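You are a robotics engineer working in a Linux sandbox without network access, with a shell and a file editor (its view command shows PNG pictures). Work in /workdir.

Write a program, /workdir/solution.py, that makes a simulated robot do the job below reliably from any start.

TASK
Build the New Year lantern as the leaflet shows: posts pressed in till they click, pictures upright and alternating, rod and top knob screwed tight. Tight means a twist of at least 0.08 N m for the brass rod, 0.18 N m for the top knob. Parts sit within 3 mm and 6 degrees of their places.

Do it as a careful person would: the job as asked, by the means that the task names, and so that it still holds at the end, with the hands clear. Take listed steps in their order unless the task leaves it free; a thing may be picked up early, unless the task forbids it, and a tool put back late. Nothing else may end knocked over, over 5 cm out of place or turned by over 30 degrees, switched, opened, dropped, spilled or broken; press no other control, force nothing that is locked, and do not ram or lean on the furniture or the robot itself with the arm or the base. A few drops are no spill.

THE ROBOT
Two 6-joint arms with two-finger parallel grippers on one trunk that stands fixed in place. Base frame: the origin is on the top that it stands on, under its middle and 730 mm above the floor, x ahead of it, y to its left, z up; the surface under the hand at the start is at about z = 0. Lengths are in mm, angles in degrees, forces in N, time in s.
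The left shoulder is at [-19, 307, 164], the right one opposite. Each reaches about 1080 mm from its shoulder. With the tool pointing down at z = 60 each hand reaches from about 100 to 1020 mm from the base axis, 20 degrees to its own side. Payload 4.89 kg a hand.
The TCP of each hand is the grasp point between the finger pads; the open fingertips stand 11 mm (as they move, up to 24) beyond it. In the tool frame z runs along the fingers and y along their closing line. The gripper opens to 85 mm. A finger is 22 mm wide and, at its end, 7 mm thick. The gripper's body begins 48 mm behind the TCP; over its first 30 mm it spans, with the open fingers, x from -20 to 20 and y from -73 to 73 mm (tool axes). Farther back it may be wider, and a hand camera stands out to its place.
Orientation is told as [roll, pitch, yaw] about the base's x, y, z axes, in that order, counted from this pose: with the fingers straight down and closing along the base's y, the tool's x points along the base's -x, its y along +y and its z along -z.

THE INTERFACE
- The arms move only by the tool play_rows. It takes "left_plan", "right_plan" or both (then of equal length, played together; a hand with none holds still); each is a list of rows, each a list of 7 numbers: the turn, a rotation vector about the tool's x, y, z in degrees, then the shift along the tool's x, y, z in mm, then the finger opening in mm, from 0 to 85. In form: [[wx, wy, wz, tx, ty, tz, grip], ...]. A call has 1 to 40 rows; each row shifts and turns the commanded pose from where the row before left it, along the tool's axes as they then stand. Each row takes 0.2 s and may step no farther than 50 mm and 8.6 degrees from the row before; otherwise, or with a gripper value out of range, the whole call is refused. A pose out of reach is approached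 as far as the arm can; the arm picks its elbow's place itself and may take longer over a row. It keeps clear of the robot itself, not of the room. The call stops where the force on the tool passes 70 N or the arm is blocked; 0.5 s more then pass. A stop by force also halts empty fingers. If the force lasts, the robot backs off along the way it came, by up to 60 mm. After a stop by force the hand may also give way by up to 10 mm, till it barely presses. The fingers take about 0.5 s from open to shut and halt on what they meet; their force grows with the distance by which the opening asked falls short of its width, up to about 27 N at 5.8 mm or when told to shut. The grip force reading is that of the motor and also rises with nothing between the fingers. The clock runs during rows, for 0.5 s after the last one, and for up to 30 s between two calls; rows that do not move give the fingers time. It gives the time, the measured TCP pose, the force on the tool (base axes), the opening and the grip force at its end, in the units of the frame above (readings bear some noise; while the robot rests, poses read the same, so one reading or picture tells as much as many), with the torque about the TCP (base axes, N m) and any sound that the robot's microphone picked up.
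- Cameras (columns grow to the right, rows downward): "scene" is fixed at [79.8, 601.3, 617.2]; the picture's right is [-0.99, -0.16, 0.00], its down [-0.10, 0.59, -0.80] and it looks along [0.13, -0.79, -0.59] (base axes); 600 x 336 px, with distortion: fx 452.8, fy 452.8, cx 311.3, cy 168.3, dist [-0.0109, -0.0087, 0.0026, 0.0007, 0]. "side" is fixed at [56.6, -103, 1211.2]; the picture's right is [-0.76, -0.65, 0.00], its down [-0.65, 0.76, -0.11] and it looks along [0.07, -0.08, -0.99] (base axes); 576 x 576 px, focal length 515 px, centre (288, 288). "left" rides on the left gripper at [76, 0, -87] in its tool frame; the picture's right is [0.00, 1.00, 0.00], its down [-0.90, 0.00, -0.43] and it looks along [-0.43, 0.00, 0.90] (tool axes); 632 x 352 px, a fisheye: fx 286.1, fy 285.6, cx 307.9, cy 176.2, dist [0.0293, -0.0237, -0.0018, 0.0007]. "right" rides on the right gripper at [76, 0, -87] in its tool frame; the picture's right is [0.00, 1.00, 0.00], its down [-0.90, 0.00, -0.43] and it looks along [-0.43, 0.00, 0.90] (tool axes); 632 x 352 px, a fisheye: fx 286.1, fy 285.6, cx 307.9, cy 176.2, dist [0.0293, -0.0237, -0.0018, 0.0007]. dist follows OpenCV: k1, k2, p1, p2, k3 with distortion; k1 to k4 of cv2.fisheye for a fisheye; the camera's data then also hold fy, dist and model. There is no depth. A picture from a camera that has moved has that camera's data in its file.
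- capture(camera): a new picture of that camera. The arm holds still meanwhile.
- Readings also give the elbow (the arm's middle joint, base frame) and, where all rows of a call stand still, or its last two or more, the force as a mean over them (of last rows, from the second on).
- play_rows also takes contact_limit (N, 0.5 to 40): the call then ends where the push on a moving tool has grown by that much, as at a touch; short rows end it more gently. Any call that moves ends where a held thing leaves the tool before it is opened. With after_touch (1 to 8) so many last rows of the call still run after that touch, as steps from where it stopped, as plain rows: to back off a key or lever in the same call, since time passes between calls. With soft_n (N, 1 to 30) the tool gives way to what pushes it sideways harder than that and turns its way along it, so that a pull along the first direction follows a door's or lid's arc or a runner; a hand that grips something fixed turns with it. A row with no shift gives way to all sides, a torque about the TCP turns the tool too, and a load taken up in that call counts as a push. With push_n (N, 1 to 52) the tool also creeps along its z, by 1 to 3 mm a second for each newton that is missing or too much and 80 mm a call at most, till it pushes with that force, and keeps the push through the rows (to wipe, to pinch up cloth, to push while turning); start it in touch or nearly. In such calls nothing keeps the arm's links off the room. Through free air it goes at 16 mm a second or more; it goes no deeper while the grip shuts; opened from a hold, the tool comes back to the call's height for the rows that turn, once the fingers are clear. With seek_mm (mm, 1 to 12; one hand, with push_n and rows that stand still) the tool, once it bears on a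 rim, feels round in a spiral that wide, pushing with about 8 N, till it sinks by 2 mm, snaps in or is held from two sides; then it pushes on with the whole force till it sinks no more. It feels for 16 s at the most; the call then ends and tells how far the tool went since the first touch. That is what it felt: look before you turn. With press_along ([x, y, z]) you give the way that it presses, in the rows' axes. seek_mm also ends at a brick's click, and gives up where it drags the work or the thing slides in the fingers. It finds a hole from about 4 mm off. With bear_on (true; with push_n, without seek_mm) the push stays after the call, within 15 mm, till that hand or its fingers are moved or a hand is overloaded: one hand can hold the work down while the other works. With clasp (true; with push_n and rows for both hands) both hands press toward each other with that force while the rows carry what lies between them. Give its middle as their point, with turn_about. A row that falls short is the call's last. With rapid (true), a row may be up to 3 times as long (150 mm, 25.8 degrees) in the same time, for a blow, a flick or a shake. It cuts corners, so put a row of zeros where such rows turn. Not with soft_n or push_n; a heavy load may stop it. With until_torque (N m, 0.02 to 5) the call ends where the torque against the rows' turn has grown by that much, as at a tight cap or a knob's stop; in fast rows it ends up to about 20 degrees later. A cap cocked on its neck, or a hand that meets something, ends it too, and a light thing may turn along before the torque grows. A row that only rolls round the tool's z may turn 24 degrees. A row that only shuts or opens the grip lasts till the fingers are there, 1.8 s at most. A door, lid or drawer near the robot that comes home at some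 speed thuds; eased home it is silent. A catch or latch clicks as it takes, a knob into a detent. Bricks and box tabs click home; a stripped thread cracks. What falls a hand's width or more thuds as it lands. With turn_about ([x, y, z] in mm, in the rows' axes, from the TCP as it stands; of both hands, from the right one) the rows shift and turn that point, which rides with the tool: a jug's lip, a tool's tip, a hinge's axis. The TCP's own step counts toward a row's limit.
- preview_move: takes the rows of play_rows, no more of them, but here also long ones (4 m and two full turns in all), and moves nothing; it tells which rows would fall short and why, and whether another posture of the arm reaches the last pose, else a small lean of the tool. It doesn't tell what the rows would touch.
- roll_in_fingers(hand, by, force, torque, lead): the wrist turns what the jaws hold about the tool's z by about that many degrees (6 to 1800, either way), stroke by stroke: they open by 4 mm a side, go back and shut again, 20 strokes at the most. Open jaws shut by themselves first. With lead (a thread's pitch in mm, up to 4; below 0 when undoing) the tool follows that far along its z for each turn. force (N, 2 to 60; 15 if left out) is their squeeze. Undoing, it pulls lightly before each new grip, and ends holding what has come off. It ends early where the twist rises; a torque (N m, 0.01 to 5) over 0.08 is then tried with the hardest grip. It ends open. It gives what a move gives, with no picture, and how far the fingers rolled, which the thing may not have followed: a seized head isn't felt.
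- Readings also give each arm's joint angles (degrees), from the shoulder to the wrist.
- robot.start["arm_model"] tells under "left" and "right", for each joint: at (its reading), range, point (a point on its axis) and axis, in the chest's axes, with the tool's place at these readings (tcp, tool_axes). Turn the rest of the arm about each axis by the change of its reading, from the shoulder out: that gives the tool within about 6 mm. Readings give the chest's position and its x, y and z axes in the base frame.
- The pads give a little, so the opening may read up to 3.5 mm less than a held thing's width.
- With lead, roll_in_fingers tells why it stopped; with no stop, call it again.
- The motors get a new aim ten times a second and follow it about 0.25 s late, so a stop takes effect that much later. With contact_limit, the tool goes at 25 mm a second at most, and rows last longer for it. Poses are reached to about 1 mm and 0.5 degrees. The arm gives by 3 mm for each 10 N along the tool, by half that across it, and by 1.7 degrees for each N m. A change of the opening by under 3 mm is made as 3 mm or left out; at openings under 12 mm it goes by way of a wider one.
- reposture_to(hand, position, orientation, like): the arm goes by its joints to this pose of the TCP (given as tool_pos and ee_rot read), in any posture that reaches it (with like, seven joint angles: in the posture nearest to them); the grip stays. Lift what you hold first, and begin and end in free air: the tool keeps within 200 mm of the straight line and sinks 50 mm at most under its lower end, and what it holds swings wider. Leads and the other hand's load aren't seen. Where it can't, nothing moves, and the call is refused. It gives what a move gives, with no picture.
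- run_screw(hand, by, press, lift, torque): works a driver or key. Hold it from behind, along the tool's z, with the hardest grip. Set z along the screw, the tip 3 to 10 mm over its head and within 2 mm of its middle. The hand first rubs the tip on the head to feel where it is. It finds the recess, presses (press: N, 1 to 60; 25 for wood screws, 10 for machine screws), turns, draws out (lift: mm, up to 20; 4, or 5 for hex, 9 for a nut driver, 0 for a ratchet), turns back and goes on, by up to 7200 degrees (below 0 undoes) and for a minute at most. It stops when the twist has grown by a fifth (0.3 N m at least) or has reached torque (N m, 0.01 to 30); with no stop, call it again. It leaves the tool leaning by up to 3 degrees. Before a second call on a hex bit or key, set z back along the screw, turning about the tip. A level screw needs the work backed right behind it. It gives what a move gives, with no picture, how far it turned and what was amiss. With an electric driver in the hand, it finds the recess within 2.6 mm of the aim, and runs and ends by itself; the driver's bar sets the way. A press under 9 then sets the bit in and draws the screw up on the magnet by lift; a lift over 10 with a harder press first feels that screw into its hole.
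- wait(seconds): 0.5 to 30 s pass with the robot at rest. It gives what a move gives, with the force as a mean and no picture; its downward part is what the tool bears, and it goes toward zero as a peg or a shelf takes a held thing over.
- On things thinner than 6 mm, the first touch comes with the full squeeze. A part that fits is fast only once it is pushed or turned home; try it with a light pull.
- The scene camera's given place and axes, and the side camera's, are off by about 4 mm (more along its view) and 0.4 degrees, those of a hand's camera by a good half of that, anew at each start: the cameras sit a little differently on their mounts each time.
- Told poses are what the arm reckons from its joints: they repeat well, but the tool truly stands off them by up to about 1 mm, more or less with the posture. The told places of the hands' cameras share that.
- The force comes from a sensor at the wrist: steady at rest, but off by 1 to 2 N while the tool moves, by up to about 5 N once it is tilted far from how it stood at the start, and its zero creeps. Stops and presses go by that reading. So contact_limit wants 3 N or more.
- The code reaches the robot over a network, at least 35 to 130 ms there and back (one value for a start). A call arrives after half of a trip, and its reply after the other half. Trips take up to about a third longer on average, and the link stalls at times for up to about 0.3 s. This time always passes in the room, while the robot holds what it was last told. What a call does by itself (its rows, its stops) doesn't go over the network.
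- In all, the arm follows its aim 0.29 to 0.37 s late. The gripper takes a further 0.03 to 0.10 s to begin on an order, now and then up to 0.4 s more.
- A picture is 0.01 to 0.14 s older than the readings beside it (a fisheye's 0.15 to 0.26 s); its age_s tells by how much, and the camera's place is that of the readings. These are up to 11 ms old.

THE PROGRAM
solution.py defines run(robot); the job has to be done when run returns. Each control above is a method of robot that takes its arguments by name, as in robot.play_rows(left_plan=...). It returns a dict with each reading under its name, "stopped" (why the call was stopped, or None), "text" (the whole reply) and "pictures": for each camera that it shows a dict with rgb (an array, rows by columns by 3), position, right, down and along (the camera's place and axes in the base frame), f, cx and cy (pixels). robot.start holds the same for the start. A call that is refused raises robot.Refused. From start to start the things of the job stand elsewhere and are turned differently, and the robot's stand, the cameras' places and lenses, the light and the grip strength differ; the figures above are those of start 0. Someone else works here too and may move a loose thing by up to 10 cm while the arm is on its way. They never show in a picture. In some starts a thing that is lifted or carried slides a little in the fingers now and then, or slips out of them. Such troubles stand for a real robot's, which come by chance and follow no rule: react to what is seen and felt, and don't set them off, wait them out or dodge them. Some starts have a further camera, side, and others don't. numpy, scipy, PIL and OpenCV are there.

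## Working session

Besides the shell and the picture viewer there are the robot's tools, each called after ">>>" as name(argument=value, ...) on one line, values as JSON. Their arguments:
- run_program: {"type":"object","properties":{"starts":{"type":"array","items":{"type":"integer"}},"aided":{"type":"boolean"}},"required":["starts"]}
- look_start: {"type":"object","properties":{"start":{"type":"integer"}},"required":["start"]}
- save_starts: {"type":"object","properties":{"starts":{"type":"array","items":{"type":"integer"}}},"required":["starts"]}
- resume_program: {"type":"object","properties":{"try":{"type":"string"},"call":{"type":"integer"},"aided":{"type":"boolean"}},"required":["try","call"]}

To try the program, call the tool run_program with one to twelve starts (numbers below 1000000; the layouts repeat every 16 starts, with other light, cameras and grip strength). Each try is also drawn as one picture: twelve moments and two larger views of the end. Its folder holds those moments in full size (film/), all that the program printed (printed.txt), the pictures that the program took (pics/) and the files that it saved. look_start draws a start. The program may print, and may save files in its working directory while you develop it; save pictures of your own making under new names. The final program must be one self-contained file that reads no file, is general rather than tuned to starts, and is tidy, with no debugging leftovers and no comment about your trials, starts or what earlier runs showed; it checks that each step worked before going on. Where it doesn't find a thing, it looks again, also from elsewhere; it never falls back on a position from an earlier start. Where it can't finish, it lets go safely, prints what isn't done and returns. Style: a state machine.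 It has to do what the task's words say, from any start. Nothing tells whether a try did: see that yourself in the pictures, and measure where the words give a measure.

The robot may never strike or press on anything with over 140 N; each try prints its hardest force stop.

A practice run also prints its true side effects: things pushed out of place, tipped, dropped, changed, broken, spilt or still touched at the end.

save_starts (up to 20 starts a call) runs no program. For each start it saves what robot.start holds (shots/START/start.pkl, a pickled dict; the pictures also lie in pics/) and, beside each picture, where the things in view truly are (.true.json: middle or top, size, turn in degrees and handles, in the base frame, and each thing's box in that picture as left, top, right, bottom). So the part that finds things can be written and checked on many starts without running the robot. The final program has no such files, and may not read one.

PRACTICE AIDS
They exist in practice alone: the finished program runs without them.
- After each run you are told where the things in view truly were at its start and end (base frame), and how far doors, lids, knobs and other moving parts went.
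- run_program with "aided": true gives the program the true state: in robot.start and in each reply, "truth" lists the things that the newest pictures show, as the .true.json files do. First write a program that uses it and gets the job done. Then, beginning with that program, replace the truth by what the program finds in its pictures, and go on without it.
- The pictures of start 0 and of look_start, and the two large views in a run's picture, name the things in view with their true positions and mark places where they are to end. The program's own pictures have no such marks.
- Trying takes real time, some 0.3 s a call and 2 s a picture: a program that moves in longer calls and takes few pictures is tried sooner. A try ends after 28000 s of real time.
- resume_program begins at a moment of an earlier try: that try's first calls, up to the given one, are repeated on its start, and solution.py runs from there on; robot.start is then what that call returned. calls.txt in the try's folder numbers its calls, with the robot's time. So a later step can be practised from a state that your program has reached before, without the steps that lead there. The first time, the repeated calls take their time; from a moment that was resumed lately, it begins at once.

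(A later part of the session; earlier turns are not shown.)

```bash
cd /workdir && cat pr.sh; for s in 42 44; do echo == $s; cut -c1-190 runs/037_start$s/log.txt; done
```

```text
#!/bin/bash
d=$(ls -d runs/* | tail -1); [ -n "$1" ] && d=$(ls -d runs/$1* | tail -1); [ -d "runs/$1" ] && d=runs/$1
sed -E "s/stopped in row ([0-9]*) .right hand.: the force on the tool changed by as much as was asked; the commanded pose now lies on the row.s line, as far along as the tool got/LIM\\1/g" $( [ -f $d/log.txt ] && echo $d/log.txt || echo $d/printed.txt) | cut -c1-${2:-260}; echo $d; tail -1 $d/calls.txt
== 42
[0 0s] wake cpu 0
[11 14s] survey cpu 0
[29 58s]   stock roof 398,-890 0.70; crown 406,-394 0.78; base 318,-654 0.77; rack 202,-390 0.36; stand 110,-786 0.35; shade 310,-210 0.64; light 26,-1042 0.57; jade  178,-986 0.63; top k 54
[29 58s] clear_rack cpu 26
[31 82s]   see rack ok q 0.54 tone None moved [-1.1  2.2  0. ] -0.5 
[31 82s]   see blossom pane ok q 0.72 tone 0.72 moved [ 0.8 -0.2  0. ] -0.2 err [-4.6 -0.5 -0. ] yaw -0 tilt 0.9/0
[34 91s]   grasp blossom pane gap 4.1 F [0.7 1.7 1.3] off [ 0.  -0.1 -0.6]
[39 112s]   see rack ok q 0.50 tone None moved [-3.4 -2.9  0. ] -3.7 
[39 112s] clear_rack cpu 34
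[39 112s] place_base cpu 34
[39 112s]   site [ 300. -696.    0.] 1.17
[39 112s] fetch cpu 69
[39 112s]   move base [ 314.9 -656.3    0. ] z [  0.   0. -10.] to [ 300. -696.    0.] z [  0.   0. -10.] merit 1.30 w 8
[41 147s]   see base ok q 0.39 tone 0.96 moved [3.6 2.8 0. ] -0.4 err [-1.5  1.5 -0.5] yaw 0 tilt 0.0/0
[44 153s]   grasp base gap 7.7 F [0.6 0.2 0.2] off [0.6 0.2 0.4]
[45 155s] bring cpu 69
[47 168s] fit cpu 70
[49 173s]   stop: stopped in row 20 (right hand): LIM F [ 1.1 -1.2 -2.7] p [ 300.3 -697.    53.3]
[49 173s]   lower [-0.1 -0.1 -0.1] F [ 1.1 -1.2 -2.7]
[51 177s] check cpu 70
[52 177s]   see base NO q 0.28 tone 0.92 moved [ 0.8 -0.9  0. ] 4.9 err [-0.2  1.1 -0.5] yaw 2 tilt 0.0/0
[52 177s] Trouble: the base is not where it was
[52 177s] recover cpu 70
[52 177s] search cpu 70
[58 192s]   cand base 1.24 q 0.82 tone 0.9 at [ 300.8 -696.3    9.3] z [ 0. -0.  1.] err [-0.2  1.7 -9.7] yaw -0 tilt 0.3/0
[58 192s]   cand base 1.24 q 0.82 tone 0.9 at [ 300.8 -696.3    9.3] z [ 0. -0.  1.] err [-0.2  1.7 -9.7] yaw -0 tilt 0.3/0
[58 192s]   cand base 1.24 q 0.82 tone 0.9 at [ 300.8 -696.3    9.3] z [ 0. -0.  1.] err [-0.2  1.7 -9.7] yaw -0 tilt 0.3/0
[64 210s]   cand base 1.10 q 0.78 tone 0.82 at [ 299.8 -696.3   11.1] z [-0. -0.  1.] err [-1.2  1.7 -7.9] yaw -0 tilt 0.1/0
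[64 210s]   cand base 1.10 q 0.78 tone 0.82 at [ 299.8 -696.3   11.1] z [-0. -0.  1.] err [-1.2  1.7 -7.9] yaw -0 tilt 0.1/0
[64 210s]   cand base 1.10 q 0.78 tone 0.82 at [ 299.8 -696.3   11.1] z [-0. -0.  1.] err [-1.2  1.7 -7.9] yaw -0 tilt 0.1/0
[64 210s] resume cpu 85
[64 210s] place_base cpu 85
[64 210s]   site [ 299.9 -696.3   -0. ] 1.17
[64 210s] fetch cpu 120
[64 210s]   move base [ 299.9 -696.3   -7.4] z [  0.   0. -10.] to [ 299.9 -696.3    0. ] z [  0.   0. -10.] merit 1.30 w 8
[66 242s]   see base ok q 0.88 tone 0.74 moved [ 0.  -0.3 -0. ] -0.0 err [-1.1  1.4 -7.9] yaw -0 tilt 0.1/0
[68 247s]   stop: stopped in row 12 (right hand): LIM F [1.  0.  0.5] p [ 300.1 -695.8   48.4]
[69 249s] Trouble: the base cannot be reached as it seemed
[69 249s] recover cpu 120
[69 249s] search cpu 120
[75 260s]   cand base 1.16 q 0.83 tone 0.82 at [ 300.1 -695.5   10.4] z [ 0. -0.  1.] err [-0.9  2.5 -8.6] yaw -0 tilt 0.3/0
[75 260s]   cand base 1.16 q 0.83 tone 0.82 at [ 300.1 -695.5   10.4] z [ 0. -0.  1.] err [-0.9  2.5 -8.6] yaw -0 tilt 0.3/0
[75 260s]   cand base 1.16 q 0.83 tone 0.82 at [ 300.1 -695.5   10.4] z [ 0. -0.  1.] err [-0.9  2.5 -8.6] yaw -0 tilt 0.3/0
[81 279s]   cand base 1.15 q 0.79 tone 0.85 at [ 300.  -695.8   11.3] z [-0.  0.  1.] err [-1.   2.2 -7.7] yaw -0 tilt 0.2/0
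[81 279s]   cand base 1.14 q 0.79 tone 0.85 at [ 300.  -695.8   11.3] z [-0.  0.  1.] err [-1.   2.2 -7.7] yaw -0 tilt 0.2/0
[81 279s]   cand base 1.14 q 0.79 tone 0.85 at [ 300.  -695.8   11.3] z [-0.  0.  1.] err [-1.   2.2 -7.7] yaw -0 tilt 0.2/0
[81 279s] resume cpu 141
[81 279s] place_base cpu 141
[81 279s]   site [ 300.  -695.8   -0. ] 1.17
[81 279s] fetch cpu 176
[81 279s]   move base [ 300.  -695.8   -7.2] z [  0.  -0. -10.] to [ 300.  -695.8    0. ] z [  0.   0. -10.] merit 1.30 w 8
[83 317s]   see base ok q 0.95 tone 0.95 moved [ 0.5 -0.8  0. ] -0.0 err [-0.5  1.4 -7.7] yaw -0 tilt 0.2/0
[85 322s]   stop: stopped in row 12 (right hand): LIM F [ 0.4 -0.4  0.4] p [ 300.  -697.2   48.3]
[86 324s] Trouble: the base cannot be reached as it seemed
[86 324s] recover cpu 176
[86 324s] search cpu 176
[92 335s]   cand base 1.14 q 0.84 tone 0.79 at [ 300.  -695.6   10.1] z [ 0. -0.  1.] err [-1.   2.4 -8.9] yaw -0 tilt 0.3/0
[92 335s]   cand base 1.13 q 0.83 tone 0.79 at [ 300.  -695.6   10. ] z [ 0. -0.  1.] err [-1.   2.4 -9. ] yaw -0 tilt 0.3/0
[92 335s]   cand base 1.13 q 0.83 tone 0.79 at [ 300.  -695.6   10.1] z [ 0. -0.  1.] err [-1.   2.4 -8.9] yaw -0 tilt 0.3/0
[98 357s]   cand base 1.08 q 0.75 tone 0.82 at [ 299.9 -696.4   11.2] z [0. 0. 1.] err [-1.1  1.6 -7.8] yaw 0 tilt 0.1/0
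[98 357s]   cand base 1.08 q 0.75 tone 0.82 at [ 299.9 -696.4   11.2] z [0. 0. 1.] err [-1.1  1.6 -7.8] yaw 0 tilt 0.1/0
[98 357s]   cand base 1.08 q 0.75 tone 0.82 at [ 299.9 -696.4   11.2] z [0. 0. 1.] err [-1.1  1.6 -7.8] yaw 0 tilt 0.1/0
[98 357s] resume cpu 199
[98 357s] place_base cpu 199
[98 357s]   site [ 299.9 -696.4   -0. ] 1.17
[98 357s] fetch cpu 235
[98 357s]   move base [ 299.9 -696.4   -7.3] z [ -0.  -0. -10.] to [ 299.9 -696.4    0. ] z [  0.   0. -10.] merit 1.30 w 8
== 44
[0 0s] wake cpu 0
[8 8s] survey cpu 0
[26 60s]   stock roof 418,-654 0.69; crown 410,-50 0.84; base 274,-410 0.72; rack 238,-182 0.38; stand 234,-626 0.38; shade 142,-162 0.58; light 330,-830 0.64; jade  106,-670 0.62; top k 22,
[26 60s] clear_rack cpu 31
[28 78s]   see rack ok q 0.45 tone None moved [ 0.1 -2.5  0. ] -2.8 
[28 78s]   see bamboo pane ok q 0.58 tone 0.41 moved [-0.1  0.3  0. ] -0.2 err [-2.2 -1.4 -0. ] yaw -3 tilt 0.0/0
[31 86s]   grasp bamboo pane gap 3.9 F [-0.3 -1.5 -0.5] off [0.2 0.3 0.1]
[35 92s]   see rack ok q 0.45 tone None moved [-2.4 -2.4  0. ] 0.0 
[35 92s] clear_rack cpu 32
[35 92s] place_base cpu 32
[35 92s]   site [ 396. -276.    0.] 1.16
[35 92s] fetch cpu 62
[35 92s]   move base [ 275.5 -410.5    0. ] z [ -1.  -2. -10.] to [ 396. -276.    0.] z [  3.   0. -10.] merit 1.25 w 8
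[38 134s]   see base ok q 0.34 tone 0.82 moved [1.9 1.2 0. ] -0.1 err [-0.6  0.7 -0.5] yaw -0 tilt 0.0/0
[41 141s]   grasp base gap 7.1 F [2.6 0.  0.7] off [ 0.1  0.3 -0.1]
[42 142s] bring cpu 63
[43 147s] fit cpu 63
[45 152s]   stop: stopped in row 18 (right hand): LIM F [-0.7 -0.7 -2.7] p [ 391.1 -276.    54.9]
[45 152s]   lower [-0.2  0.1  0.6] F [-0.7 -0.7 -2.7]
[47 156s] check cpu 63
[48 156s]   see base ok q 0.33 tone 0.96 moved [-2.9 -0.5  0. ] 0.2 err [-2.9 -0.5 -0.5] yaw 0 tilt 0.0/0
[48 156s] calibrate cpu 63
[63 189s]   see base ok q 0.37 tone 0.95 moved [-2.1 -0.2  0. ] -0.4 err [22.1 95.3 -0.5] yaw -0 tilt 0.0/0
[63 189s]   calibrate q 0.27 mount [-1.7  0.1 -5.3] [-4.  2. -1.] err [26.6 96.  -0.5] yaw -0 tilt 0.0/0
[63 189s] Trouble: the views of the base do not agree
[63 189s] recover cpu 64
[63 189s] resume cpu 64
[63 189s] calibrate cpu 64
[78 219s]   see base NO q 0.03 tone 0.27 moved [-2.3 -0.8  0. ] 8.2 err [19.8 94.5 -0.5] yaw 8 tilt 0.0/0
[78 219s] Trouble: the base is not where it was
[78 219s] recover cpu 64
[78 219s] search cpu 64
[84 234s]   cand base 1.06 q 0.75 tone 0.8 at [ 369.8 -372.9   10.9] z [ 0. -0.  1.] err [ 0.8 -0.9 -8.1] yaw 0 tilt 0.4/0
[84 234s]   cand base 1.06 q 0.75 tone 0.8 at [ 369.8 -372.9   10.9] z [ 0. -0.  1.] err [ 0.8 -0.9 -8.1] yaw 0 tilt 0.4/0
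[84 234s]   cand base 1.06 q 0.75 tone 0.8 at [ 369.8 -372.9   10.9] z [ 0. -0.  1.] err [ 0.8 -0.9 -8.1] yaw 0 tilt 0.4/0
[90 256s]   cand base 1.04 q 0.69 tone 0.84 at [ 368.8 -371.    11.8] z [0. 0. 1.] err [-0.2  1.  -7.2] yaw -0 tilt 0.3/0
[90 256s]   cand base 1.04 q 0.69 tone 0.84 at [ 368.8 -370.9   11.8] z [0. 0. 1.] err [-0.2  1.1 -7.2] yaw 0 tilt 0.3/0
[90 256s]   cand base 1.04 q 0.69 tone 0.84 at [ 368.8 -371.    11.8] z [0. 0. 1.] err [-0.2  1.  -7.2] yaw 0 tilt 0.3/0
[90 256s] resume cpu 81
[90 256s] place_base cpu 81
[90 256s]   site [ 396. -276.    0.] 1.16
[90 256s] fetch cpu 110
[90 256s]   move base [ 368.8 -371.1   -6.7] z [ -0.  -0. -10.] to [ 396. -276.    0.] z [  0.   0. -10.] merit 1.30 w 8
[92 291s]   see base ok q 0.87 tone 0.92 moved [ 1.9 -0.8  0.2] 0.2 err [ 1.7  0.2 -7. ] yaw 0 tilt 0.2/0
[94 296s]   stop: stopped in row 12 (right hand): LIM F [-0.4 -0.8 -0.2] p [ 371.4 -371.5   49.3]
[95 297s] Trouble: the base cannot be reached as it seemed
[95 297s] recover cpu 110
[95 297s] search cpu 110
[101 308s]   cand base 1.06 q 0.79 tone 0.77 at [ 369.  -371.8   11.1] z [ 0. -0.  1.] err [ 0.   0.2 -7.9] yaw -0 tilt 0.5/0
[101 308s]   cand base 1.06 q 0.79 tone 0.77 at [ 369.  -371.8   11.1] z [ 0. -0.  1.] err [ 0.   0.2 -7.9] yaw -0 tilt 0.5/0
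[101 308s]   cand base 1.06 q 0.79 tone 0.77 at [ 369.  -371.8   11.1] z [ 0. -0.  1.] err [ 0.   0.2 -7.9] yaw -0 tilt 0.5/0
[107 329s]   cand base 0.93 q 0.63 tone 0.79 at [ 368.9 -371.9   12.2] z [ 0. -0.  1.] err [-0.1  0.1 -6.8] yaw -1 tilt 0.5/0
[107 329s]   cand base 0.93 q 0.63 tone 0.79 at [ 368.9 -371.9   12.2] z [ 0. -0.  1.] err [-0.1  0.1 -6.8] yaw -1 tilt 0.5/0
[107 329s]   cand base 0.93 q 0.63 tone 0.79 at [ 368.9 -371.9   12.2] z [ 0. -0.  1.] err [-0.1  0.1 -6.8] yaw -1 tilt 0.5/0
[117 355s]   cand base 1.00 q 0.61 tone 0.84 at [ 369.  -371.7   10.4] z [ 0. -0.  1.] err [-0.   0.3 -8.6] yaw -0 tilt 0.7/0
[117 355s]   cand base 1.00 q 0.60 tone 0.84 at [ 369.  -371.7   10.4] z [ 0. -0.  1.] err [-0.   0.3 -8.6] yaw -0 tilt 0.7/0
[117 355s]   cand base 0.99 q 0.60 tone 0.84 at [ 369.  -371.7   10.4] z [ 0. -0.  1.] err [-0.   0.3 -8.6] yaw -0 tilt 0.7/0
[123 384s]   cand base 1.03 q 0.72 tone 0.81 at [ 369.4 -370.5   11.7] z [0. 0. 1.] err [ 0.4  1.5 -7.3] yaw -0 tilt 0.4/0
[123 384s]   cand base 1.03 q 0.72 tone 0.81 at [ 369.4 -370.5   11.7] z [0. 0. 1.] err [ 0.4  1.5 -7.3] yaw -0 tilt 0.4/0
[123 384s]   cand base 1.03 q 0.72 tone 0.81 at [ 369.4 -370.5   11.6] z [0. 0. 1.] err [ 0.4  1.5 -7.4] yaw -0 tilt 0.4/0
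[123 384s] resume cpu 158
[123 384s] place_base cpu 158
[123 384s]   site [ 396. -276.    0.] 1.16
[123 384s] fetch cpu 189
[123 384s]   move base [ 369.2 -370.6   -6.8] z [ -0.  -0. -10.] to [ 396. -276.    0.] z [  0.   0. -10.] merit 1.30 w 8
```

```bash
cd /workdir && for s in 46 47 52; do echo == $s; cut -c1-170 runs/037_start$s/log.txt | grep -v cand | head -70; done; cat tmp/ov.py; ls runs/037_start42/pics | head -50
```

```text
== 46
[0 0s] wake cpu 0
[8 8s] survey cpu 0
[26 56s]   stock roof 418,-702 0.70; crown 382,-74 0.80; base 294,-462 0.71; rack 226,-226 0.38; stand 250,-682 0.39; shade 142,-274 0.61; light 358,-910 0.64; jade  246,
[26 56s] clear_rack cpu 29
[28 74s]   see rack ok q 0.57 tone None moved [-1.2 -1.8  0. ] 0.0 
[28 74s]   see bamboo pane ok q 0.91 tone 0.95 moved [-0.   0.1  0. ] -0.0 err [-0.5 -1.1 -0. ] yaw -1 tilt 0.1/0
[31 82s]   grasp bamboo pane gap 4.1 F [-0.7  0.1  0.7] off [-0.3 -0.2  0.2]
[35 91s]   see rack ok q 0.54 tone None moved [ 0.4 -2.   0. ] 0.3 
[35 91s] clear_rack cpu 30
[35 91s] place_base cpu 30
[35 91s]   site [ 420. -480.    0.] 1.16
[35 91s] fetch cpu 61
[35 91s]   move base [ 292.6 -461.1    0. ] z [  0.   3. -10.] to [ 420. -480.    0.] z [  2.  -2. -10.] merit 1.16 w 8
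[37 125s]   see base ok q 0.40 tone 0.89 moved [0.8 1.9 0. ] -0.3 err [ 0.4 -0.2 -0.5] yaw -1 tilt 0.0/0
[40 132s]   grasp base gap 7.1 F [-0.5  0.1  0.4] off [-0.2  0.1  0.1]
[41 133s] bring cpu 61
[42 138s] fit cpu 61
[44 143s]   stop: stopped in row 19 (right hand): LIM F [ 0.2  0.  -3.6] p [ 417.  -477.8   55.2]
[44 143s]   lower [ 0.3 -0.2  0.5] F [ 0.2  0.  -3.6]
[46 147s] check cpu 61
[47 147s]   see base ok q 0.47 tone 0.95 moved [0.8 0.4 0. ] 1.2 err [ 0.8  0.4 -0.5] yaw -0 tilt 0.0/0
[47 147s] calibrate cpu 61
[62 176s]   see base ok q 0.42 tone 0.94 moved [-0.2  0.4  0. ] -0.0 err [ 15.6 -60.2  -0.5] yaw -0 tilt 0.0/0
[62 176s]   calibrate q 0.34 mount [-1.7 -9.2 -2.8] [-19.  10.  -2.] err [ 13.4 -56.8  -0.5] yaw 0 tilt 0.0/0
[62 176s] Trouble: the views of the base do not agree
[62 176s] recover cpu 62
[62 176s] resume cpu 62
[62 176s] calibrate cpu 62
[77 207s]   see base NO q 0.09 tone 0.53 moved [-0.8 -1.3  0. ] 7.1 err [ 14.8 -61.5  -0.5] yaw 7 tilt 0.0/0
[77 207s] Trouble: the base is not where it was
[77 207s] recover cpu 63
[77 207s] search cpu 63
[89 242s] resume cpu 78
[89 242s] place_base cpu 78
[89 242s]   site [ 420. -480.    0.] 1.16
[89 242s] fetch cpu 109
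[89 242s]   move base [ 405. -419.   -4.] z [ -0.   0. -10.] to [ 420. -480.    0.] z [  0.   0. -10.] merit 1.19 w 8
[91 277s]   see base ok q 0.90 tone 0.89 moved [ 0.3 -1.   0.5] -0.1 err [ 0.3 -1.  -4. ] yaw -0 tilt 0.3/0
[94 283s]   grasp base gap 7.1 F [-1.9  0.5  2.8] off [-0.3 -0.1  0.7]
[95 284s] bring cpu 109
[96 289s] fit cpu 109
[98 295s]   lower [-0.2  0.3 -3.3] F [-0.5  0.3 -3. ]
[100 298s] check cpu 109
[101 298s]   see base ok q 0.40 tone 0.93 moved [-0.1  0.6  0. ] -0.8 err [ 0.9 -0.4 -0.5] yaw -0 tilt 0.0/0
[101 298s] calibrate cpu 109
[116 327s]   see base ok q 0.38 tone 0.94 moved [-0.4  0.3  0. ] 0.1 err [ 0.5 -0.1 -0.5] yaw 0 tilt 0.0/0
[116 327s]   calibrate q 0.88 mount [-0.1 -0.  -3.3] [-2.  0.  1.] err [ 0.3 -0.5 -0.5] yaw -0 tilt 0.0/0
[116 327s] next_step cpu 110
[116 327s] fetch cpu 112
[116 327s]   move rod [ 253.8 -743.1    5. ] z [  0.   0. -10.] to [ 419.3 -479.5   34. ] z [  0.   0. -10.] merit 1.21 w 14
[118 334s]   see stand ok q 0.56 tone None moved [3.9 1.8 0. ] 1.1 
[118 334s]   see rod ok q 0.56 tone 0.91 moved [0. 0. 0.] 0.0 err [ 0.9 -0.2  0.5] yaw 0 tilt 0.0/0
[121 340s]   grasp rod gap 13.9 F [-0.2 -0.5  0.1] off [0.  0.  0.2]
[122 342s] bring cpu 112
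[124 348s]   see rod ok q 0.82 tone 0.82 moved [-0.3  0.  -0.1] -0.0 err [0.9 0.1 0.3] yaw 0 tilt 0.4/0
[124 348s]   see base ok q 0.97 tone 0.93 moved [-0.2  0.   0. ] -0.1 err [ 0.1 -0.4 -0.5] yaw -0 tilt 0.0/0
[124 348s] gauge cpu 112
[126 354s]   stop: stopped in row 15 (right hand): LIM F [ 0.  -0.3  1. ] p [ 406.5 -497.9  169.4]
[126 354s]   lower [-0.2  0.3  0.3] F [ 0.  -0.3  1. ]
[128 356s]   see rod ok q 0.83 tone 0.79 moved [ 0.  -0.5 -0. ] 0.0 err [ 0.9 -0.3 -0.5] yaw 0 tilt 0.2/0
[131 362s]   stop: stopped in row 7 (right hand): LIM F [ 0.1 -0.5  0.5] p [ 420.3 -480.1  176.9]
[131 362s]   lower [ 0.5 -0.  -0.8] F [ 0.1 -0.5  0.5]
[131 362s] tighten cpu 112
[132 425s]   screw None [ 419.9 -476.6  171.7] {'right_torque': [-0.04, -0.04, -0.02], 'right_finger_gap': 21.8, 'fingers rolled': 1050.0}
[133 485s]   screw None [ 420.3 -475.2  168.4] {'right_torque': [0.15, -0.08, -0.02], 'right_finger_gap': 21.8, 'fingers rolled': 900.0}
== 47
[0 0s] wake cpu 0
[8 8s] survey cpu 0
[26 58s]   stock roof 418,-706 0.68; crown 438,-238 0.80; base 402,-466 0.80; rack 182,-226 0.42; stand 170,-686 0.37; shade 286,-78 0.61; light 502,-874 0.64; jade  350,
[26 58s] clear_rack cpu 29
[28 74s]   see rack ok q 0.91 tone None moved [2.2 0.1 0. ] -0.0 
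[28 74s]   see bamboo pane ok q 0.95 tone 0.9 moved [ 0. -0.  0.] 0.0 err [-2.  -1.6 -0. ] yaw 0 tilt 0.1/0
[31 83s]   grasp bamboo pane gap 3.9 F [0.5 1.4 0.9] off [0.  0.2 0.3]
[35 93s]   see rack ok q 0.75 tone None moved [ 0.5 -2.3  0. ] 0.5 
[35 93s] clear_rack cpu 30
[35 93s] place_base cpu 30
[35 93s]   site [ 400.8 -467.     0. ] 1.16
[35 93s] calibrate cpu 58
[49 154s]   see base ok q 0.81 tone 0.94 moved [2.7 1.4 0. ] -0.1 err [-1.4 -1.6 -0.5] yaw 0 tilt 0.0/0
[49 154s]   calibrate q 0.89 mount [ 1.2  0.3 -0.4] [-4. -0.  3.] err [ 0.  -0.1 -0.5] yaw 0 tilt 0.0/0
[49 154s] next_step cpu 59
[49 154s] fetch cpu 60
[49 154s]   move rod [ 144.5 -737.9    5. ] z [  0.   0. -10.] to [ 405.  -464.1   34. ] z [  0.   0. -10.] merit 1.25 w 14
[51 162s]   see stand ok q 0.58 tone None moved [4.6 6.2 0. ] -0.4 
[51 162s]   see rod ok q 0.78 tone 0.8 moved [0. 0. 0.] 0.0 err [0.7 0.6 0.5] yaw 0 tilt 0.0/0
[54 168s]   grasp rod gap 14.1 F [ 0.2 -0.2  1. ] off [ 0.2 -0.2  0.4]
[55 170s] bring cpu 60
[55 170s]   SABOTAGE row 3 of 28
[57 174s] Trouble: the rod slipped out of the fingers
[57 174s] recover cpu 60
[57 174s] search cpu 60
[69 198s] resume cpu 64
[69 198s] next_step cpu 64
[69 198s] fetch cpu 67
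[69 198s]   move rod [ 145.8 -737.4    2.4] z [-4. -2. -9.] to [ 148.7 -731.4    5. ] z [ -1.  -3. -10.] merit 1.02 w 14
[71 208s]   see rod ok q 0.48 tone 0.82 moved [0.2 0.8 0.4] -0.2 err [ -8.4   1.  -13.2] yaw 0 tilt 25.5/25
[72 210s]   stop: stopped in row 4 (right hand): LIM F [-1.  -0.2  0.2] p [ 171.  -681.5  186.2]
[72 210s] Trouble: something is in the way
[72 210s] recover cpu 67
[73 213s] resume cpu 67
[73 213s] next_step cpu 67
[73 213s] fetch cpu 70
[73 213s]   move rod [ 146.  -736.7    2.8] z [-4. -2. -9.] to [ 148.7 -731.4    5. ] z [ -1.  -3. -10.] merit 0.68 w 14
[75 217s]   see rod ok q 0.48 tone 0.78 moved [ 4.2 15.3 -0.3] 2.0 err [ -7.6  15.7 -12.4] yaw 0 tilt 25.4/27
[77 221s]   stop: stopped in row 9 (right hand): LIM F [-1.1  0.   0.6] p [ 172.9 -664.4  155.7]
[78 223s] Trouble: the rod cannot be reached as it seemed
[78 223s] recover cpu 70
[79 226s] search cpu 70
[91 250s] resume cpu 74
[91 250s] next_step cpu 74
[91 250s] fetch cpu 74
[91 250s]   move rod [ 142.5 -740.2   -1.4] z [-3. -4. -9.] to [ 405.  -464.1   34. ] z [  0.   0. -10.] merit 0.68 w 14
[93 254s]   see rod ok q 0.38 tone 0.85 moved [1.  2.1 0.2] -0.0 err [ -0.6  -9.9 -15.8] yaw 0 tilt 27.7/30
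[94 255s]   stop: stopped in row 4 (right hand): LIM F [-1.1  0.   1.2] p [ 182.3 -687.4  179.7]
[94 255s] Trouble: something is in the way
[94 255s] recover cpu 74
[95 258s] resume cpu 74
[95 258s] next_step cpu 74
[95 258s] fetch cpu 76
[95 258s]   move rod [ 143.5 -738.1   -1.2] z [  1.   3. -10.] to [ 148.7 -731.4    5. ] z [-5. -5. -7.] merit 0.37 w 14
[97 269s]   see rod ok q 0.67 tone 0.97 moved [-2.4 -3.7 -0.4] 6.0 err [ -7.5 -11.6 -16.4] yaw 0 tilt 28.1/31
[99 274s]   stop: stopped in row 8 (right hand): LIM F [ 2.   0.2 -0.3] p [ 174.7 -688.8  150.5]
[100 275s] Trouble: the rod cannot be reached as it seemed
[100 275s] recover cpu 77
[101 278s] search cpu 77
[113 301s] resume cpu 80
[113 301s] next_step cpu 80
[113 301s] unblock cpu 80
[117 344s] Trouble: the rod had to be pushed aside
[117 344s] recover cpu 127
[117 344s] search cpu 127
[129 367s] resume cpu 130
[129 367s] next_step cpu 130
[129 367s] fetch cpu 131
[129 367s]   move rod [ 150.  -729.5   17.3] z [-3. -4. -9.] to [ 405.  -464.1   34. ] z [  0.   0. -10.] merit 1.01 w 14
[131 377s]   see rod ok q 0.77 tone 0.84 moved [ 0.8 -0.6  0. ] -0.1 err [ 1.  -0.6  0.5] yaw 0 tilt 30.7/31
== 52
[0 0s] wake cpu 0
[8 7s] survey cpu 0
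[27 64s]   stock roof 422,-602 0.63; crown 374,-106 0.78; base 254,-370 0.78; rack 222,-126 0.45; stand 254,-578 0.43; shade 70,-286 0.67; light 230,-814 0.49; jade  354,
[27 64s] clear_rack cpu 27
[27 64s] place_base cpu 27
[27 64s]   site [ 408. -300.    0.] 1.17
[27 64s] fetch cpu 54
[27 64s]   move base [ 254.1 -369.4    0. ] z [ -3.  -0. -10.] to [ 408. -300.    0.] z [  3.   0. -10.] merit 1.14 w 8
[29 101s]   see base ok q 0.69 tone 0.69 moved [-1.7 -1.3  0. ] 0.0 err [-1.7 -0.7 -0.5] yaw -0 tilt 0.0/0
[32 107s]   grasp base gap 7.3 F [0.2 1.4 1.1] off [-0.3  0.1 -0.1]
[33 109s] bring cpu 55
[34 112s]   stop: stopped in row 12 (right hand): the held thing left the tool F [-0.4 -0.1  0. ] p [ 320.7 -353.8   74.3]
[35 113s] Trouble: the base slipped out of the fingers
[35 113s] recover cpu 55
[36 116s] search cpu 55
[48 146s] resume cpu 71
[48 146s] place_base cpu 71
[48 146s]   site [ 408. -300.    0.] 1.16
[48 146s] fetch cpu 96
[48 146s]   move base [ 301.6 -351.6    0. ] z [ -1.   2. -10.] to [ 408. -300.    0.] z [  3.  -0. -10.] merit 1.15 w 8
[50 183s]   see base ok q 0.72 tone 0.82 moved [-1.5  0.6  0. ] -0.2 err [-0.9  1.  -0.5] yaw 0 tilt 0.0/0
[53 189s]   grasp base gap 7.3 F [ 0.4 -0.5  0.6] off [ 0.2 -0.1  0.1]
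[54 191s] bring cpu 96
[55 195s] fit cpu 96
[57 200s]   stop: stopped in row 19 (right hand): LIM F [-0.4  1.6 -3.2] p [ 403.9 -299.3   54.8]
[57 200s]   lower [ 0.3  0.  -0. ] F [-0.4  1.6 -3.2]
[59 204s] check cpu 96
[60 204s]   see base ok q 0.76 tone 0.93 moved [0.4 1.1 0. ] 1.3 err [ 1.4  1.1 -0.5] yaw 1 tilt 0.0/0
[60 204s] calibrate cpu 96
[75 236s]   see base ok q 0.72 tone 0.92 moved [-0.4 -0.   0. ] -0.2 err [77.  40.1 -0.5] yaw 1 tilt 0.0/0
[75 236s]   calibrate q 0.44 mount [-0.8 -1.6 -0.9] [-2. -0.  1.] err [76.  39.2 -0.5] yaw 1 tilt 0.0/0
[75 236s] Trouble: the views of the base do not agree
[75 236s] recover cpu 97
[75 236s] resume cpu 97
[75 236s] calibrate cpu 97
[90 269s]   see base NO q 0.03 tone 0.33 moved [-2.1 -3.7  0. ] 5.7 err [74.9 36.4 -0.5] yaw 7 tilt 0.0/0
[90 269s] Trouble: the base is not where it was
[90 269s] recover cpu 98
[90 269s] search cpu 98
[102 303s] resume cpu 115
[102 303s] place_base cpu 115
[102 303s]   site [ 408. -300.    0.] 1.16
[102 303s] fetch cpu 143
[102 303s]   move base [ 330.3 -338.6    0. ] z [  0.   0. -10.] to [ 408. -300.    0.] z [  0.   0. -10.] merit 1.19 w 8
[104 336s]   see base ok q 0.81 tone 0.9 moved [1.6 0.9 0. ] 0.2 err [ 0.9  1.3 -0.5] yaw 0 tilt 0.0/0
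[107 342s]   grasp base gap 7.3 F [ 0.3 -1.2  1.3] off [ 0.2 -0.1 -0.4]
[108 344s] bring cpu 143
[109 346s] fit cpu 144
[111 351s]   stop: stopped in row 20 (right hand): LIM F [-0.1 -0.1 -1.9] p [ 408.5 -299.9   51.9]
[111 351s]   lower [0.1 0.2 0.2] F [-0.1 -0.1 -1.9]
[113 354s] check cpu 144
[114 354s]   see base ok q 0.83 tone 0.91 moved [0.8 1.1 0. ] -0.4 err [ 1.8  1.1 -0.5] yaw 0 tilt 0.0/0
[114 354s] calibrate cpu 144
[129 387s]   see base ok q 0.75 tone 0.92 moved [-0.4  0.1  0. ] 0.0 err [ 1.4  1.2 -0.5] yaw 1 tilt 0.0/0
[129 387s]   calibrate q 0.74 mount [-1.  -1.6 -1.1] [-2.  1.  1.] err [ 0.2  0.3 -0.5] yaw 0 tilt 0.0/0
[129 387s] next_step cpu 145
[129 387s] fetch cpu 146
[129 387s]   move rod [ 255.4 -643.5    5. ] z [  0.   0. -10.] to [ 407.2 -299.7   34. ] z [  0.   0. -10.] merit 1.20 w 14
[131 396s]   see stand ok q 0.49 tone None moved [ 0.1 -0.9  0. ] 0.4 
[131 396s]   see rod ok q 0.69 tone 0.89 moved [0. 0. 0.] 0.0 err [-0.1 -0.4  0.5] yaw 0 tilt 0.0/0
[134 402s]   grasp rod gap 14.1 F [-0.1  0.2  1.1] off [0.2 0.  0.1]
[135 404s] bring cpu 146
import sys
args=sys.argv[1:]; sys.argv=['x']
exec(open('/workdir/tmp/rr.py').read())
ims=[]
for a in args:
    r,*ns=a.split(':'); r=r if '_' in r else '034_start'+r
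    R=recs(r)
    for n in ns:
        if n.endswith('f'):
            im=picture(r,int(n[:-1]))['rgb'][...,::-1].copy(); cv2.putText(im,a.split(':')[0]+' '+n,(3,14),0,0.5,(255,255,255),1); ims.append(im)
        else: ims+=[overlay(r,x) for x in R if x['thing'] is not None and x['pic']==int(n)]
show(ims,1600)
000_left.json
000_left.png
000_right.json
000_right.png
000_scene.json
000_scene.png
000_side.json
000_side.png
007_left.json
007_left.png
010_left.json
010_left.png
012_left.json
012_left.png
016_right.json
016_right.png
018_right.json
018_right.png
020_right.json
020_right.png
023_right.json
023_right.png
026_right.json
026_right.png
028_right.json
028_right.png
031_right.json
031_right.png
034_right.json
034_right.png
036_right.json
036_right.png
039_right.json
039_right.png
050_right.json
050_right.png
053_right.json
053_right.png
067_right.json
067_right.png
069_right.json
069_right.png
072_right.json
072_right.png
074_right.json
074_right.png
077_right.json
077_right.png
079_right.json
079_right.png
```

```bash
cd /workdir && cat src/c_view.py
```

```text
# ---------------------------------------------------------------- pictures and outlines

CAMERA_MOUNT = Pose((76, 0, -87), Rotation.from_matrix([[0, -0.903, -0.43], [1, 0, 0], [0, -0.43, 0.903]]).as_matrix())


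COLOURS = ("wood", "red", "dark", "gold", "green", "white", "cream")


def ramp(value, none, full):
    return np.clip((value - none) / (full - none), 0, 1)


def colour_shares(rgb, usable):
    """How much each pixel looks like each of the job's colours, judged against the table's wood."""
    logs = np.log(cv2.GaussianBlur(rgb.astype(np.float32), (0, 0), 0.7) + 6)
    hues = np.dstack([logs[..., 0] - logs[..., 1], logs[..., 1] - logs[..., 2], logs[..., 1]])
    wood, pool = vec(0.15, 0.27, 4.9), hues[::3, ::3][usable[::3, ::3] > 0]
    for window in (1.0, 0.6, 0.6):
        alike = pool[np.all(np.abs(pool - wood) < (0.11 * window, 0.14 * window, 0.8), 1)]
        wood = np.median(alike, 0) if len(alike) > 200 else wood
    red, yellow, light = np.moveaxis(hues - wood.astype(np.float32), 2, 0)
    tint = red - 0.4 * yellow
    scarlet = ramp(tint, 0.2, 0.35) * ramp(light + red, -0.6, -0.35)
    gold = ramp(yellow - 0.9 * np.maximum(red, 0), 0.2, 0.4)
    return np.dstack([
        ramp(np.abs(tint), 0.09, 0.05) * ramp(yellow, -0.14, -0.09) * ramp(yellow, 0.3, 0.2) * ramp(light, -1.4, -1.1),
        scarlet, ramp(tint, 0.06, 0.14) * ramp(light + red, -0.1, -0.35) * (1 - scarlet) * (1 - gold), gold,
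        ramp(red, -0.18, -0.3) * ramp(yellow, -0.25, -0.15),
        ramp(yellow, -0.07, -0.12) * ramp(np.abs(red + 0.08), 0.14, 0.09) * ramp(light, -0.6, -0.3),
        ramp(tint, -0.02, -0.045) * ramp(red, -0.25, -0.18) * ramp(yellow, -0.15, -0.1) * ramp(yellow, 0.4, 0.3)])


class View:
    """A hand camera's picture, which maps between points and pixels."""

    def __init__(self, picture, tool, opening=85.0, mount=CAMERA_MOUNT):
        self.rgb = np.asarray(picture["rgb"])
        self.focal = vec(picture["f"], picture.get("fy", picture["f"]))
        self.centre = vec(picture["cx"], picture["cy"])
        self.bend = vec(picture["dist"])
        self.tool = tool
        self.camera = tool @ mount
        self.tones = cv2.GaussianBlur(np.sqrt(self.rgb.astype(np.float32) / 255), (0, 0), 0.6)
        rows, columns = np.indices(self.rgb.shape[:2])
        self.open = (np.hypot(columns - self.centre[0], rows - self.centre[1]) < 1.07 * self.focal[0]).astype(np.uint8)
        self.open[:3] = self.open[-3:] = self.open[:, :3] = self.open[:, -3:] = 0
        self.hide(placed(tool, np.vstack([HAND_BODY[:2], hand_balls(opening)[len(HAND_BODY):]])), 3)

    def colours(self):
        return colour_shares(self.rgb, self.open).astype(np.float32)

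    def hide(self, balls, margin=0.0):
        """Marks the pixels that these balls cover as telling nothing."""
        local = (balls[:, :3] - self.camera.p) @ self.camera.R
        away = np.linalg.norm(local, axis=1)
        for pixel, size, ahead in zip(self.pixels(balls[:, :3]), (balls[:, 3] + margin) / away, local[:, 2] / away):
            if size < 1 and ahead > 0.17:
                cv2.circle(self.open, tuple(int(round(c)) for c in pixel),
                           int(1.08 * self.focal[0] * math.asin(size)) + 1, 0, -1)

    def distortion(self, angle):
        return 1 + np.polyval(vec(self.bend[::-1], 0), angle ** 2)

    def pixels(self, points, camera=None):
        camera = camera or self.camera
        local = (np.asarray(points, float) - camera.p) @ camera.R
        out = np.hypot(local[..., 0], local[..., 1]) + 1e-9
        angle = np.minimum(np.arctan2(out, local[..., 2]), 1.4)
        return local[..., :2] * (angle * self.distortion(angle) / out)[..., None] * self.focal + self.centre

    def rays(self, pixels):
        offset = (np.asarray(pixels, float) - self.centre) / self.focal
        bent = np.hypot(offset[..., 0], offset[..., 1]) + 1e-9
        angle = bent
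        for _ in range(8):
            angle = bent / self.distortion(np.minimum(angle, 1.4))
        local = np.concatenate([offset * (np.sin(angle) / bent)[..., None], np.cos(angle)[..., None]], -1)
        return local @ self.camera.R.T

    def on_level(self, pixels, z):
        rays = self.rays(pixels)
        return self.camera.p + rays * ((z - self.camera.p[2]) / rays[..., 2])[..., None]

    def shows(self, pixels):
        return sample(self.open, pixels, cv2.INTER_NEAREST) > 0


def sample(image, pixels, method=cv2.INTER_LINEAR):
    """The image's values at any array of pixels; zero outside it."""
    spots = np.asarray(pixels, np.float32).reshape(-1, 2)
    padded = np.resize(spots, (len(spots) // 1024 + 1, 1024, 2))
    values = cv2.remap(image, padded, None, method).reshape(-1, *image.shape[2:])
    return values[:len(spots)].reshape(*np.shape(pixels)[:-1], *image.shape[2:])


# An outline has a row for each sample of an edge: its point, its tangent, the direction across it, and
# 1 where the picture gets lighter in that direction, -1 where darker, 0 where it may do either.

def segment(a, b, across, lighter=0, spacing=3.0):
    a, b = vec(a), vec(b)
    count = max(2, round(norm(b - a) / spacing))
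    points = a + (b - a) * (np.arange(count)[:, None] + 0.5) / count
    return np.c_[points, np.tile(vec(unit(b - a), across, lighter), (count, 1))]


def circle(radius, z, lighter=0, centre=(0, 0), count=24):
    out = np.array([heading(360 * k / count) for k in range(count)])
    return np.c_[vec(centre[:2], z) + radius * out, np.cross(UP, out), out, np.full(count, lighter)]


def rectangle(half_x, half_y, z, lighter=0, spacing=3.0):
    return np.vstack([segment((-half_x, s * half_y, z), (half_x, s * half_y, z), (0, s, 0), lighter, spacing)
                      for s in (-1, 1)] +
                     [segment((s * half_x, -half_y * 0.7, z), (s * half_x, half_y * 0.7, z), (s, 0, 0), lighter, spacing)
                      for s in (-1, 1)])


def moved(pose, outline):
    return np.c_[pose(outline[:, :3]), outline[:, 3:6] @ pose.R.T, outline[:, 6:9] @ pose.R.T, outline[:, 9]]


def sixfold(outline):
    return np.vstack([moved(flat((0, 0), 60 * k), outline) for k in range(6)])


def hexagon(radius, z, lighter=0, spacing=5.0):
    return sixfold(segment(radius * heading(0) + z * UP, radius * heading(60) + z * UP, heading(30), lighter, spacing))


def flanks(eye, radius, low, high, centre=(0, 0), lighter=0, spacing=4.0):
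    """The two lines along which an upright cylinder's side turns away from the eye."""
    towards = vec(eye[:2], 0) - vec(centre[:2], 0)
    spread = math.degrees(math.acos(min(1.0, radius / (norm(towards) + 1e-9))))
    outs = [heading(bearing(towards) + s * spread) for s in (-1, 1)]
    return np.vstack([segment(vec(centre[:2], low) + radius * out, vec(centre[:2], high) + radius * out, out,
                              lighter, spacing) for out in outs])


def facing(outline, eye, sign=1):
    """The samples whose outward direction points to the eye's side, or with sign -1 away from it."""
    return outline[sign * np.sum((eye - outline[:, :3]) * outline[:, 6:9], 1) > 0]


def in_picture(view, outline):
    """Pixels and unit normals of an outline that is given in the base frame."""
    pixels = view.pixels(outline[:, :3])
    along = unit(view.pixels(outline[:, :3] + 0.2 * outline[:, 3:6]) - pixels)
    normals = np.c_[-along[:, 1], along[:, 0]]
    outward = np.sum(normals * (view.pixels(outline[:, :3] + 0.2 * outline[:, 6:9]) - pixels), 1)
    return pixels, normals * np.where(outward < 0, -1, 1)[:, None]


EDGE_FLOOR, EDGE_FULL = 0.02, 0.09
EDGE_ERROR, INDEPENDENT_EDGES = 0.35, 16


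def edge_profiles(view, outline, reach):
    """For each sample, how strong an edge lies at each half pixel along its normal."""
    pixels, normals = in_picture(view, outline)
    offsets = np.arange(-2 * reach - 2, 2 * reach + 3) / 2
    spots = pixels[:, None] + offsets[:, None] * normals[:, None]
    sideways = np.c_[normals[:, 1], -normals[:, 0]][:, None]
    tones = sum(sample(view.tones, spots + s * sideways) for s in (-1.2, 0, 1.2)) / 3
    change = tones[:, 4:] - tones[:, :-4]
    strength = np.linalg.norm(change, axis=2)
    strength[(change @ vec(0.5, 0.3, 0.2)) * outline[:, 9:] < 0] = 0
    seen = view.shows(spots)
    strength[~(seen[:, 4:] & seen[:, :-4])] = 0
    return pixels, normals, offsets[2:-2], strength


def find_edges(view, outline, reach):
    """The nearest clear edge to each sample: its pixel, the normal there, a weight and the offset."""
    pixels, normals, offsets, strength = edge_profiles(view, outline, reach)
    before, middle, after = strength[:, :-2], strength[:, 1:-1], strength[:, 2:]
    peaks = (middle >= before) & (middle > after) & (middle > EDGE_FLOOR) & (before > 0) & (after > 0)
    merit = peaks * np.sqrt(middle) * np.exp(-0.7 * (offsets[1:-1] / reach) ** 2)
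    rows, best = np.arange(len(pixels)), merit.argmax(1)
    a, b, c = before[rows, best], middle[rows, best], after[rows, best]
    offset = offsets[1:-1][best] + 0.25 * (a - c) / np.minimum(a - 2 * b + c, -1e-6)
    weight = (merit[rows, best] > 0) * np.minimum(1, b / EDGE_FULL)
    offset = np.where(weight > 0, offset, 0)
    return pixels + offset[:, None] * normals, normals, weight, offset


def nudged(pose, change):
    """The pose shifted and turned along its own axes."""
    return pose @ Pose(change[:3], turn(change[3:]))


def in_sight(view, points, blockers):
    return view.shows(view.pixels(points)) & ~hidden(points, view.camera.p, blockers, 1.0)


def fit_outline(views, shape, pose, slack, blockers=NO_SOLIDS, reaches=(4, 3, 2, 2), mount_slack=None):
    """Fits a shape's pose to the edges in the views.

    shape(eye) gives the outline seen from eye, in the thing's own frame; slack says how far each of the pose's
    six values may stray. With mount_slack the camera's mount is fitted too. Gives the pose, the share of
    the visible outline that lies on edges, and the mount.
    """
    mount = views[0].tool.inverse() @ views[0].camera
    scale = vec(slack, np.zeros(6) if mount_slack is None else mount_slack)
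    free = np.flatnonzero(scale)

    def unpack(values):
        change = np.zeros(12)
        change[free] = values * scale[free]
        return nudged(pose, change[:6]), nudged(mount, change[6:])

    def match(values, reach):
        thing, camera = unpack(values)
        found = []
        for view in views:
            view.camera = view.camera if mount_slack is None else view.tool @ camera
            outline = shape(thing.inverse()(view.camera.p))
            outline = outline[in_sight(view, thing(outline[:, :3]), blockers)]
            if len(outline):
                found.append((view, outline[:, :3], *find_edges(view, moved(thing, outline), reach)))
        return found

    def errors(values, found):
        thing, camera = unpack(values)
        return vec(*[np.sum(normals * (view.pixels(thing(points), None if mount_slack is None else view.tool @ camera)
                                       - pixels), 1) for view, points, pixels, normals, *_ in found])

    values, unity = np.zeros(len(free)), np.eye(len(free))
    for reach in reaches if len(free) else ():
        found = match(values, reach)
        if not found:
            return pose, 0.0, mount
        trust = vec(*[weight ** 2 * min(1, INDEPENDENT_EDGES / len(weight)) for *_, weight, _ in found])
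        error = errors(values, found)
        slopes = np.stack([(errors(values + 0.01 * step, found) - error) / 0.01 for step in unity], 1)
        step = np.zeros(len(free))
        for spread in reach * vec(1, 0.6, 0.4, 0.3, 0.25, 0.25):
            weighted = slopes.T * trust / (1 + ((error + slopes @ step) / spread) ** 2) / EDGE_ERROR ** 2
            step = -np.linalg.solve(weighted @ slopes + unity, weighted @ error + values)
        values = values + step
    hits = [(weight > 0.3) & (np.abs(offset) < 1.0) for *_, weight, offset in match(values, 2)]
    thing, camera = unpack(values)
    return thing, float(vec(*hits).mean()) if sum(map(len, hits)) > 8 else 0.0, camera


def disc(reach, step=1.0):
    """Level shifts up to this long."""
    line = np.arange(-math.ceil(reach / step), math.ceil(reach / step) + 1) * step
    return np.array([(x, y, 0) for x in line for y in line if math.hypot(x, y) <= reach + 0.1], float)


def search_outline(views, shape, pose, shifts, turns=(0,), blockers=NO_SOLIDS):
    """The pose, shifted and turned about the upright by those of the given amounts that lay most of it on edges."""
    best, lengths = (-1.0, pose), np.linalg.norm(shifts, axis=1)
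    for angle in turns:
        thing, score = Pose(pose.p, yawed(angle) @ pose.R), -0.06 * lengths / (lengths.max() + 5)
        for view in views:
            outline = moved(thing, shape(thing.inverse()(view.camera.p)))
            outline = outline[~hidden(outline[:, :3], view.camera.p, blockers)]
            outline = outline[::max(1, len(outline) // 200)]
            if len(outline):
                _, normals = in_picture(view, outline)
                spots = view.pixels(outline[None, :, :3] + shifts[:, None])
                change = sample(view.tones, spots + 1.5 * normals) - sample(view.tones, spots - 1.5 * normals)
                strength = np.minimum(np.linalg.norm(change, axis=2) / (1.5 * EDGE_FULL), 1)
                strength[(change @ vec(0.5, 0.3, 0.2)) * outline[:, 9] < 0] = 0
                seen = view.shows(spots)
                score = score + (strength * seen).sum(1) / np.maximum(seen.sum(1), 0.6 * len(outline))
        if score.max() > best[0]:
            best = (float(score.max()), thing + shifts[score.argmax()])
    return best[1]
```

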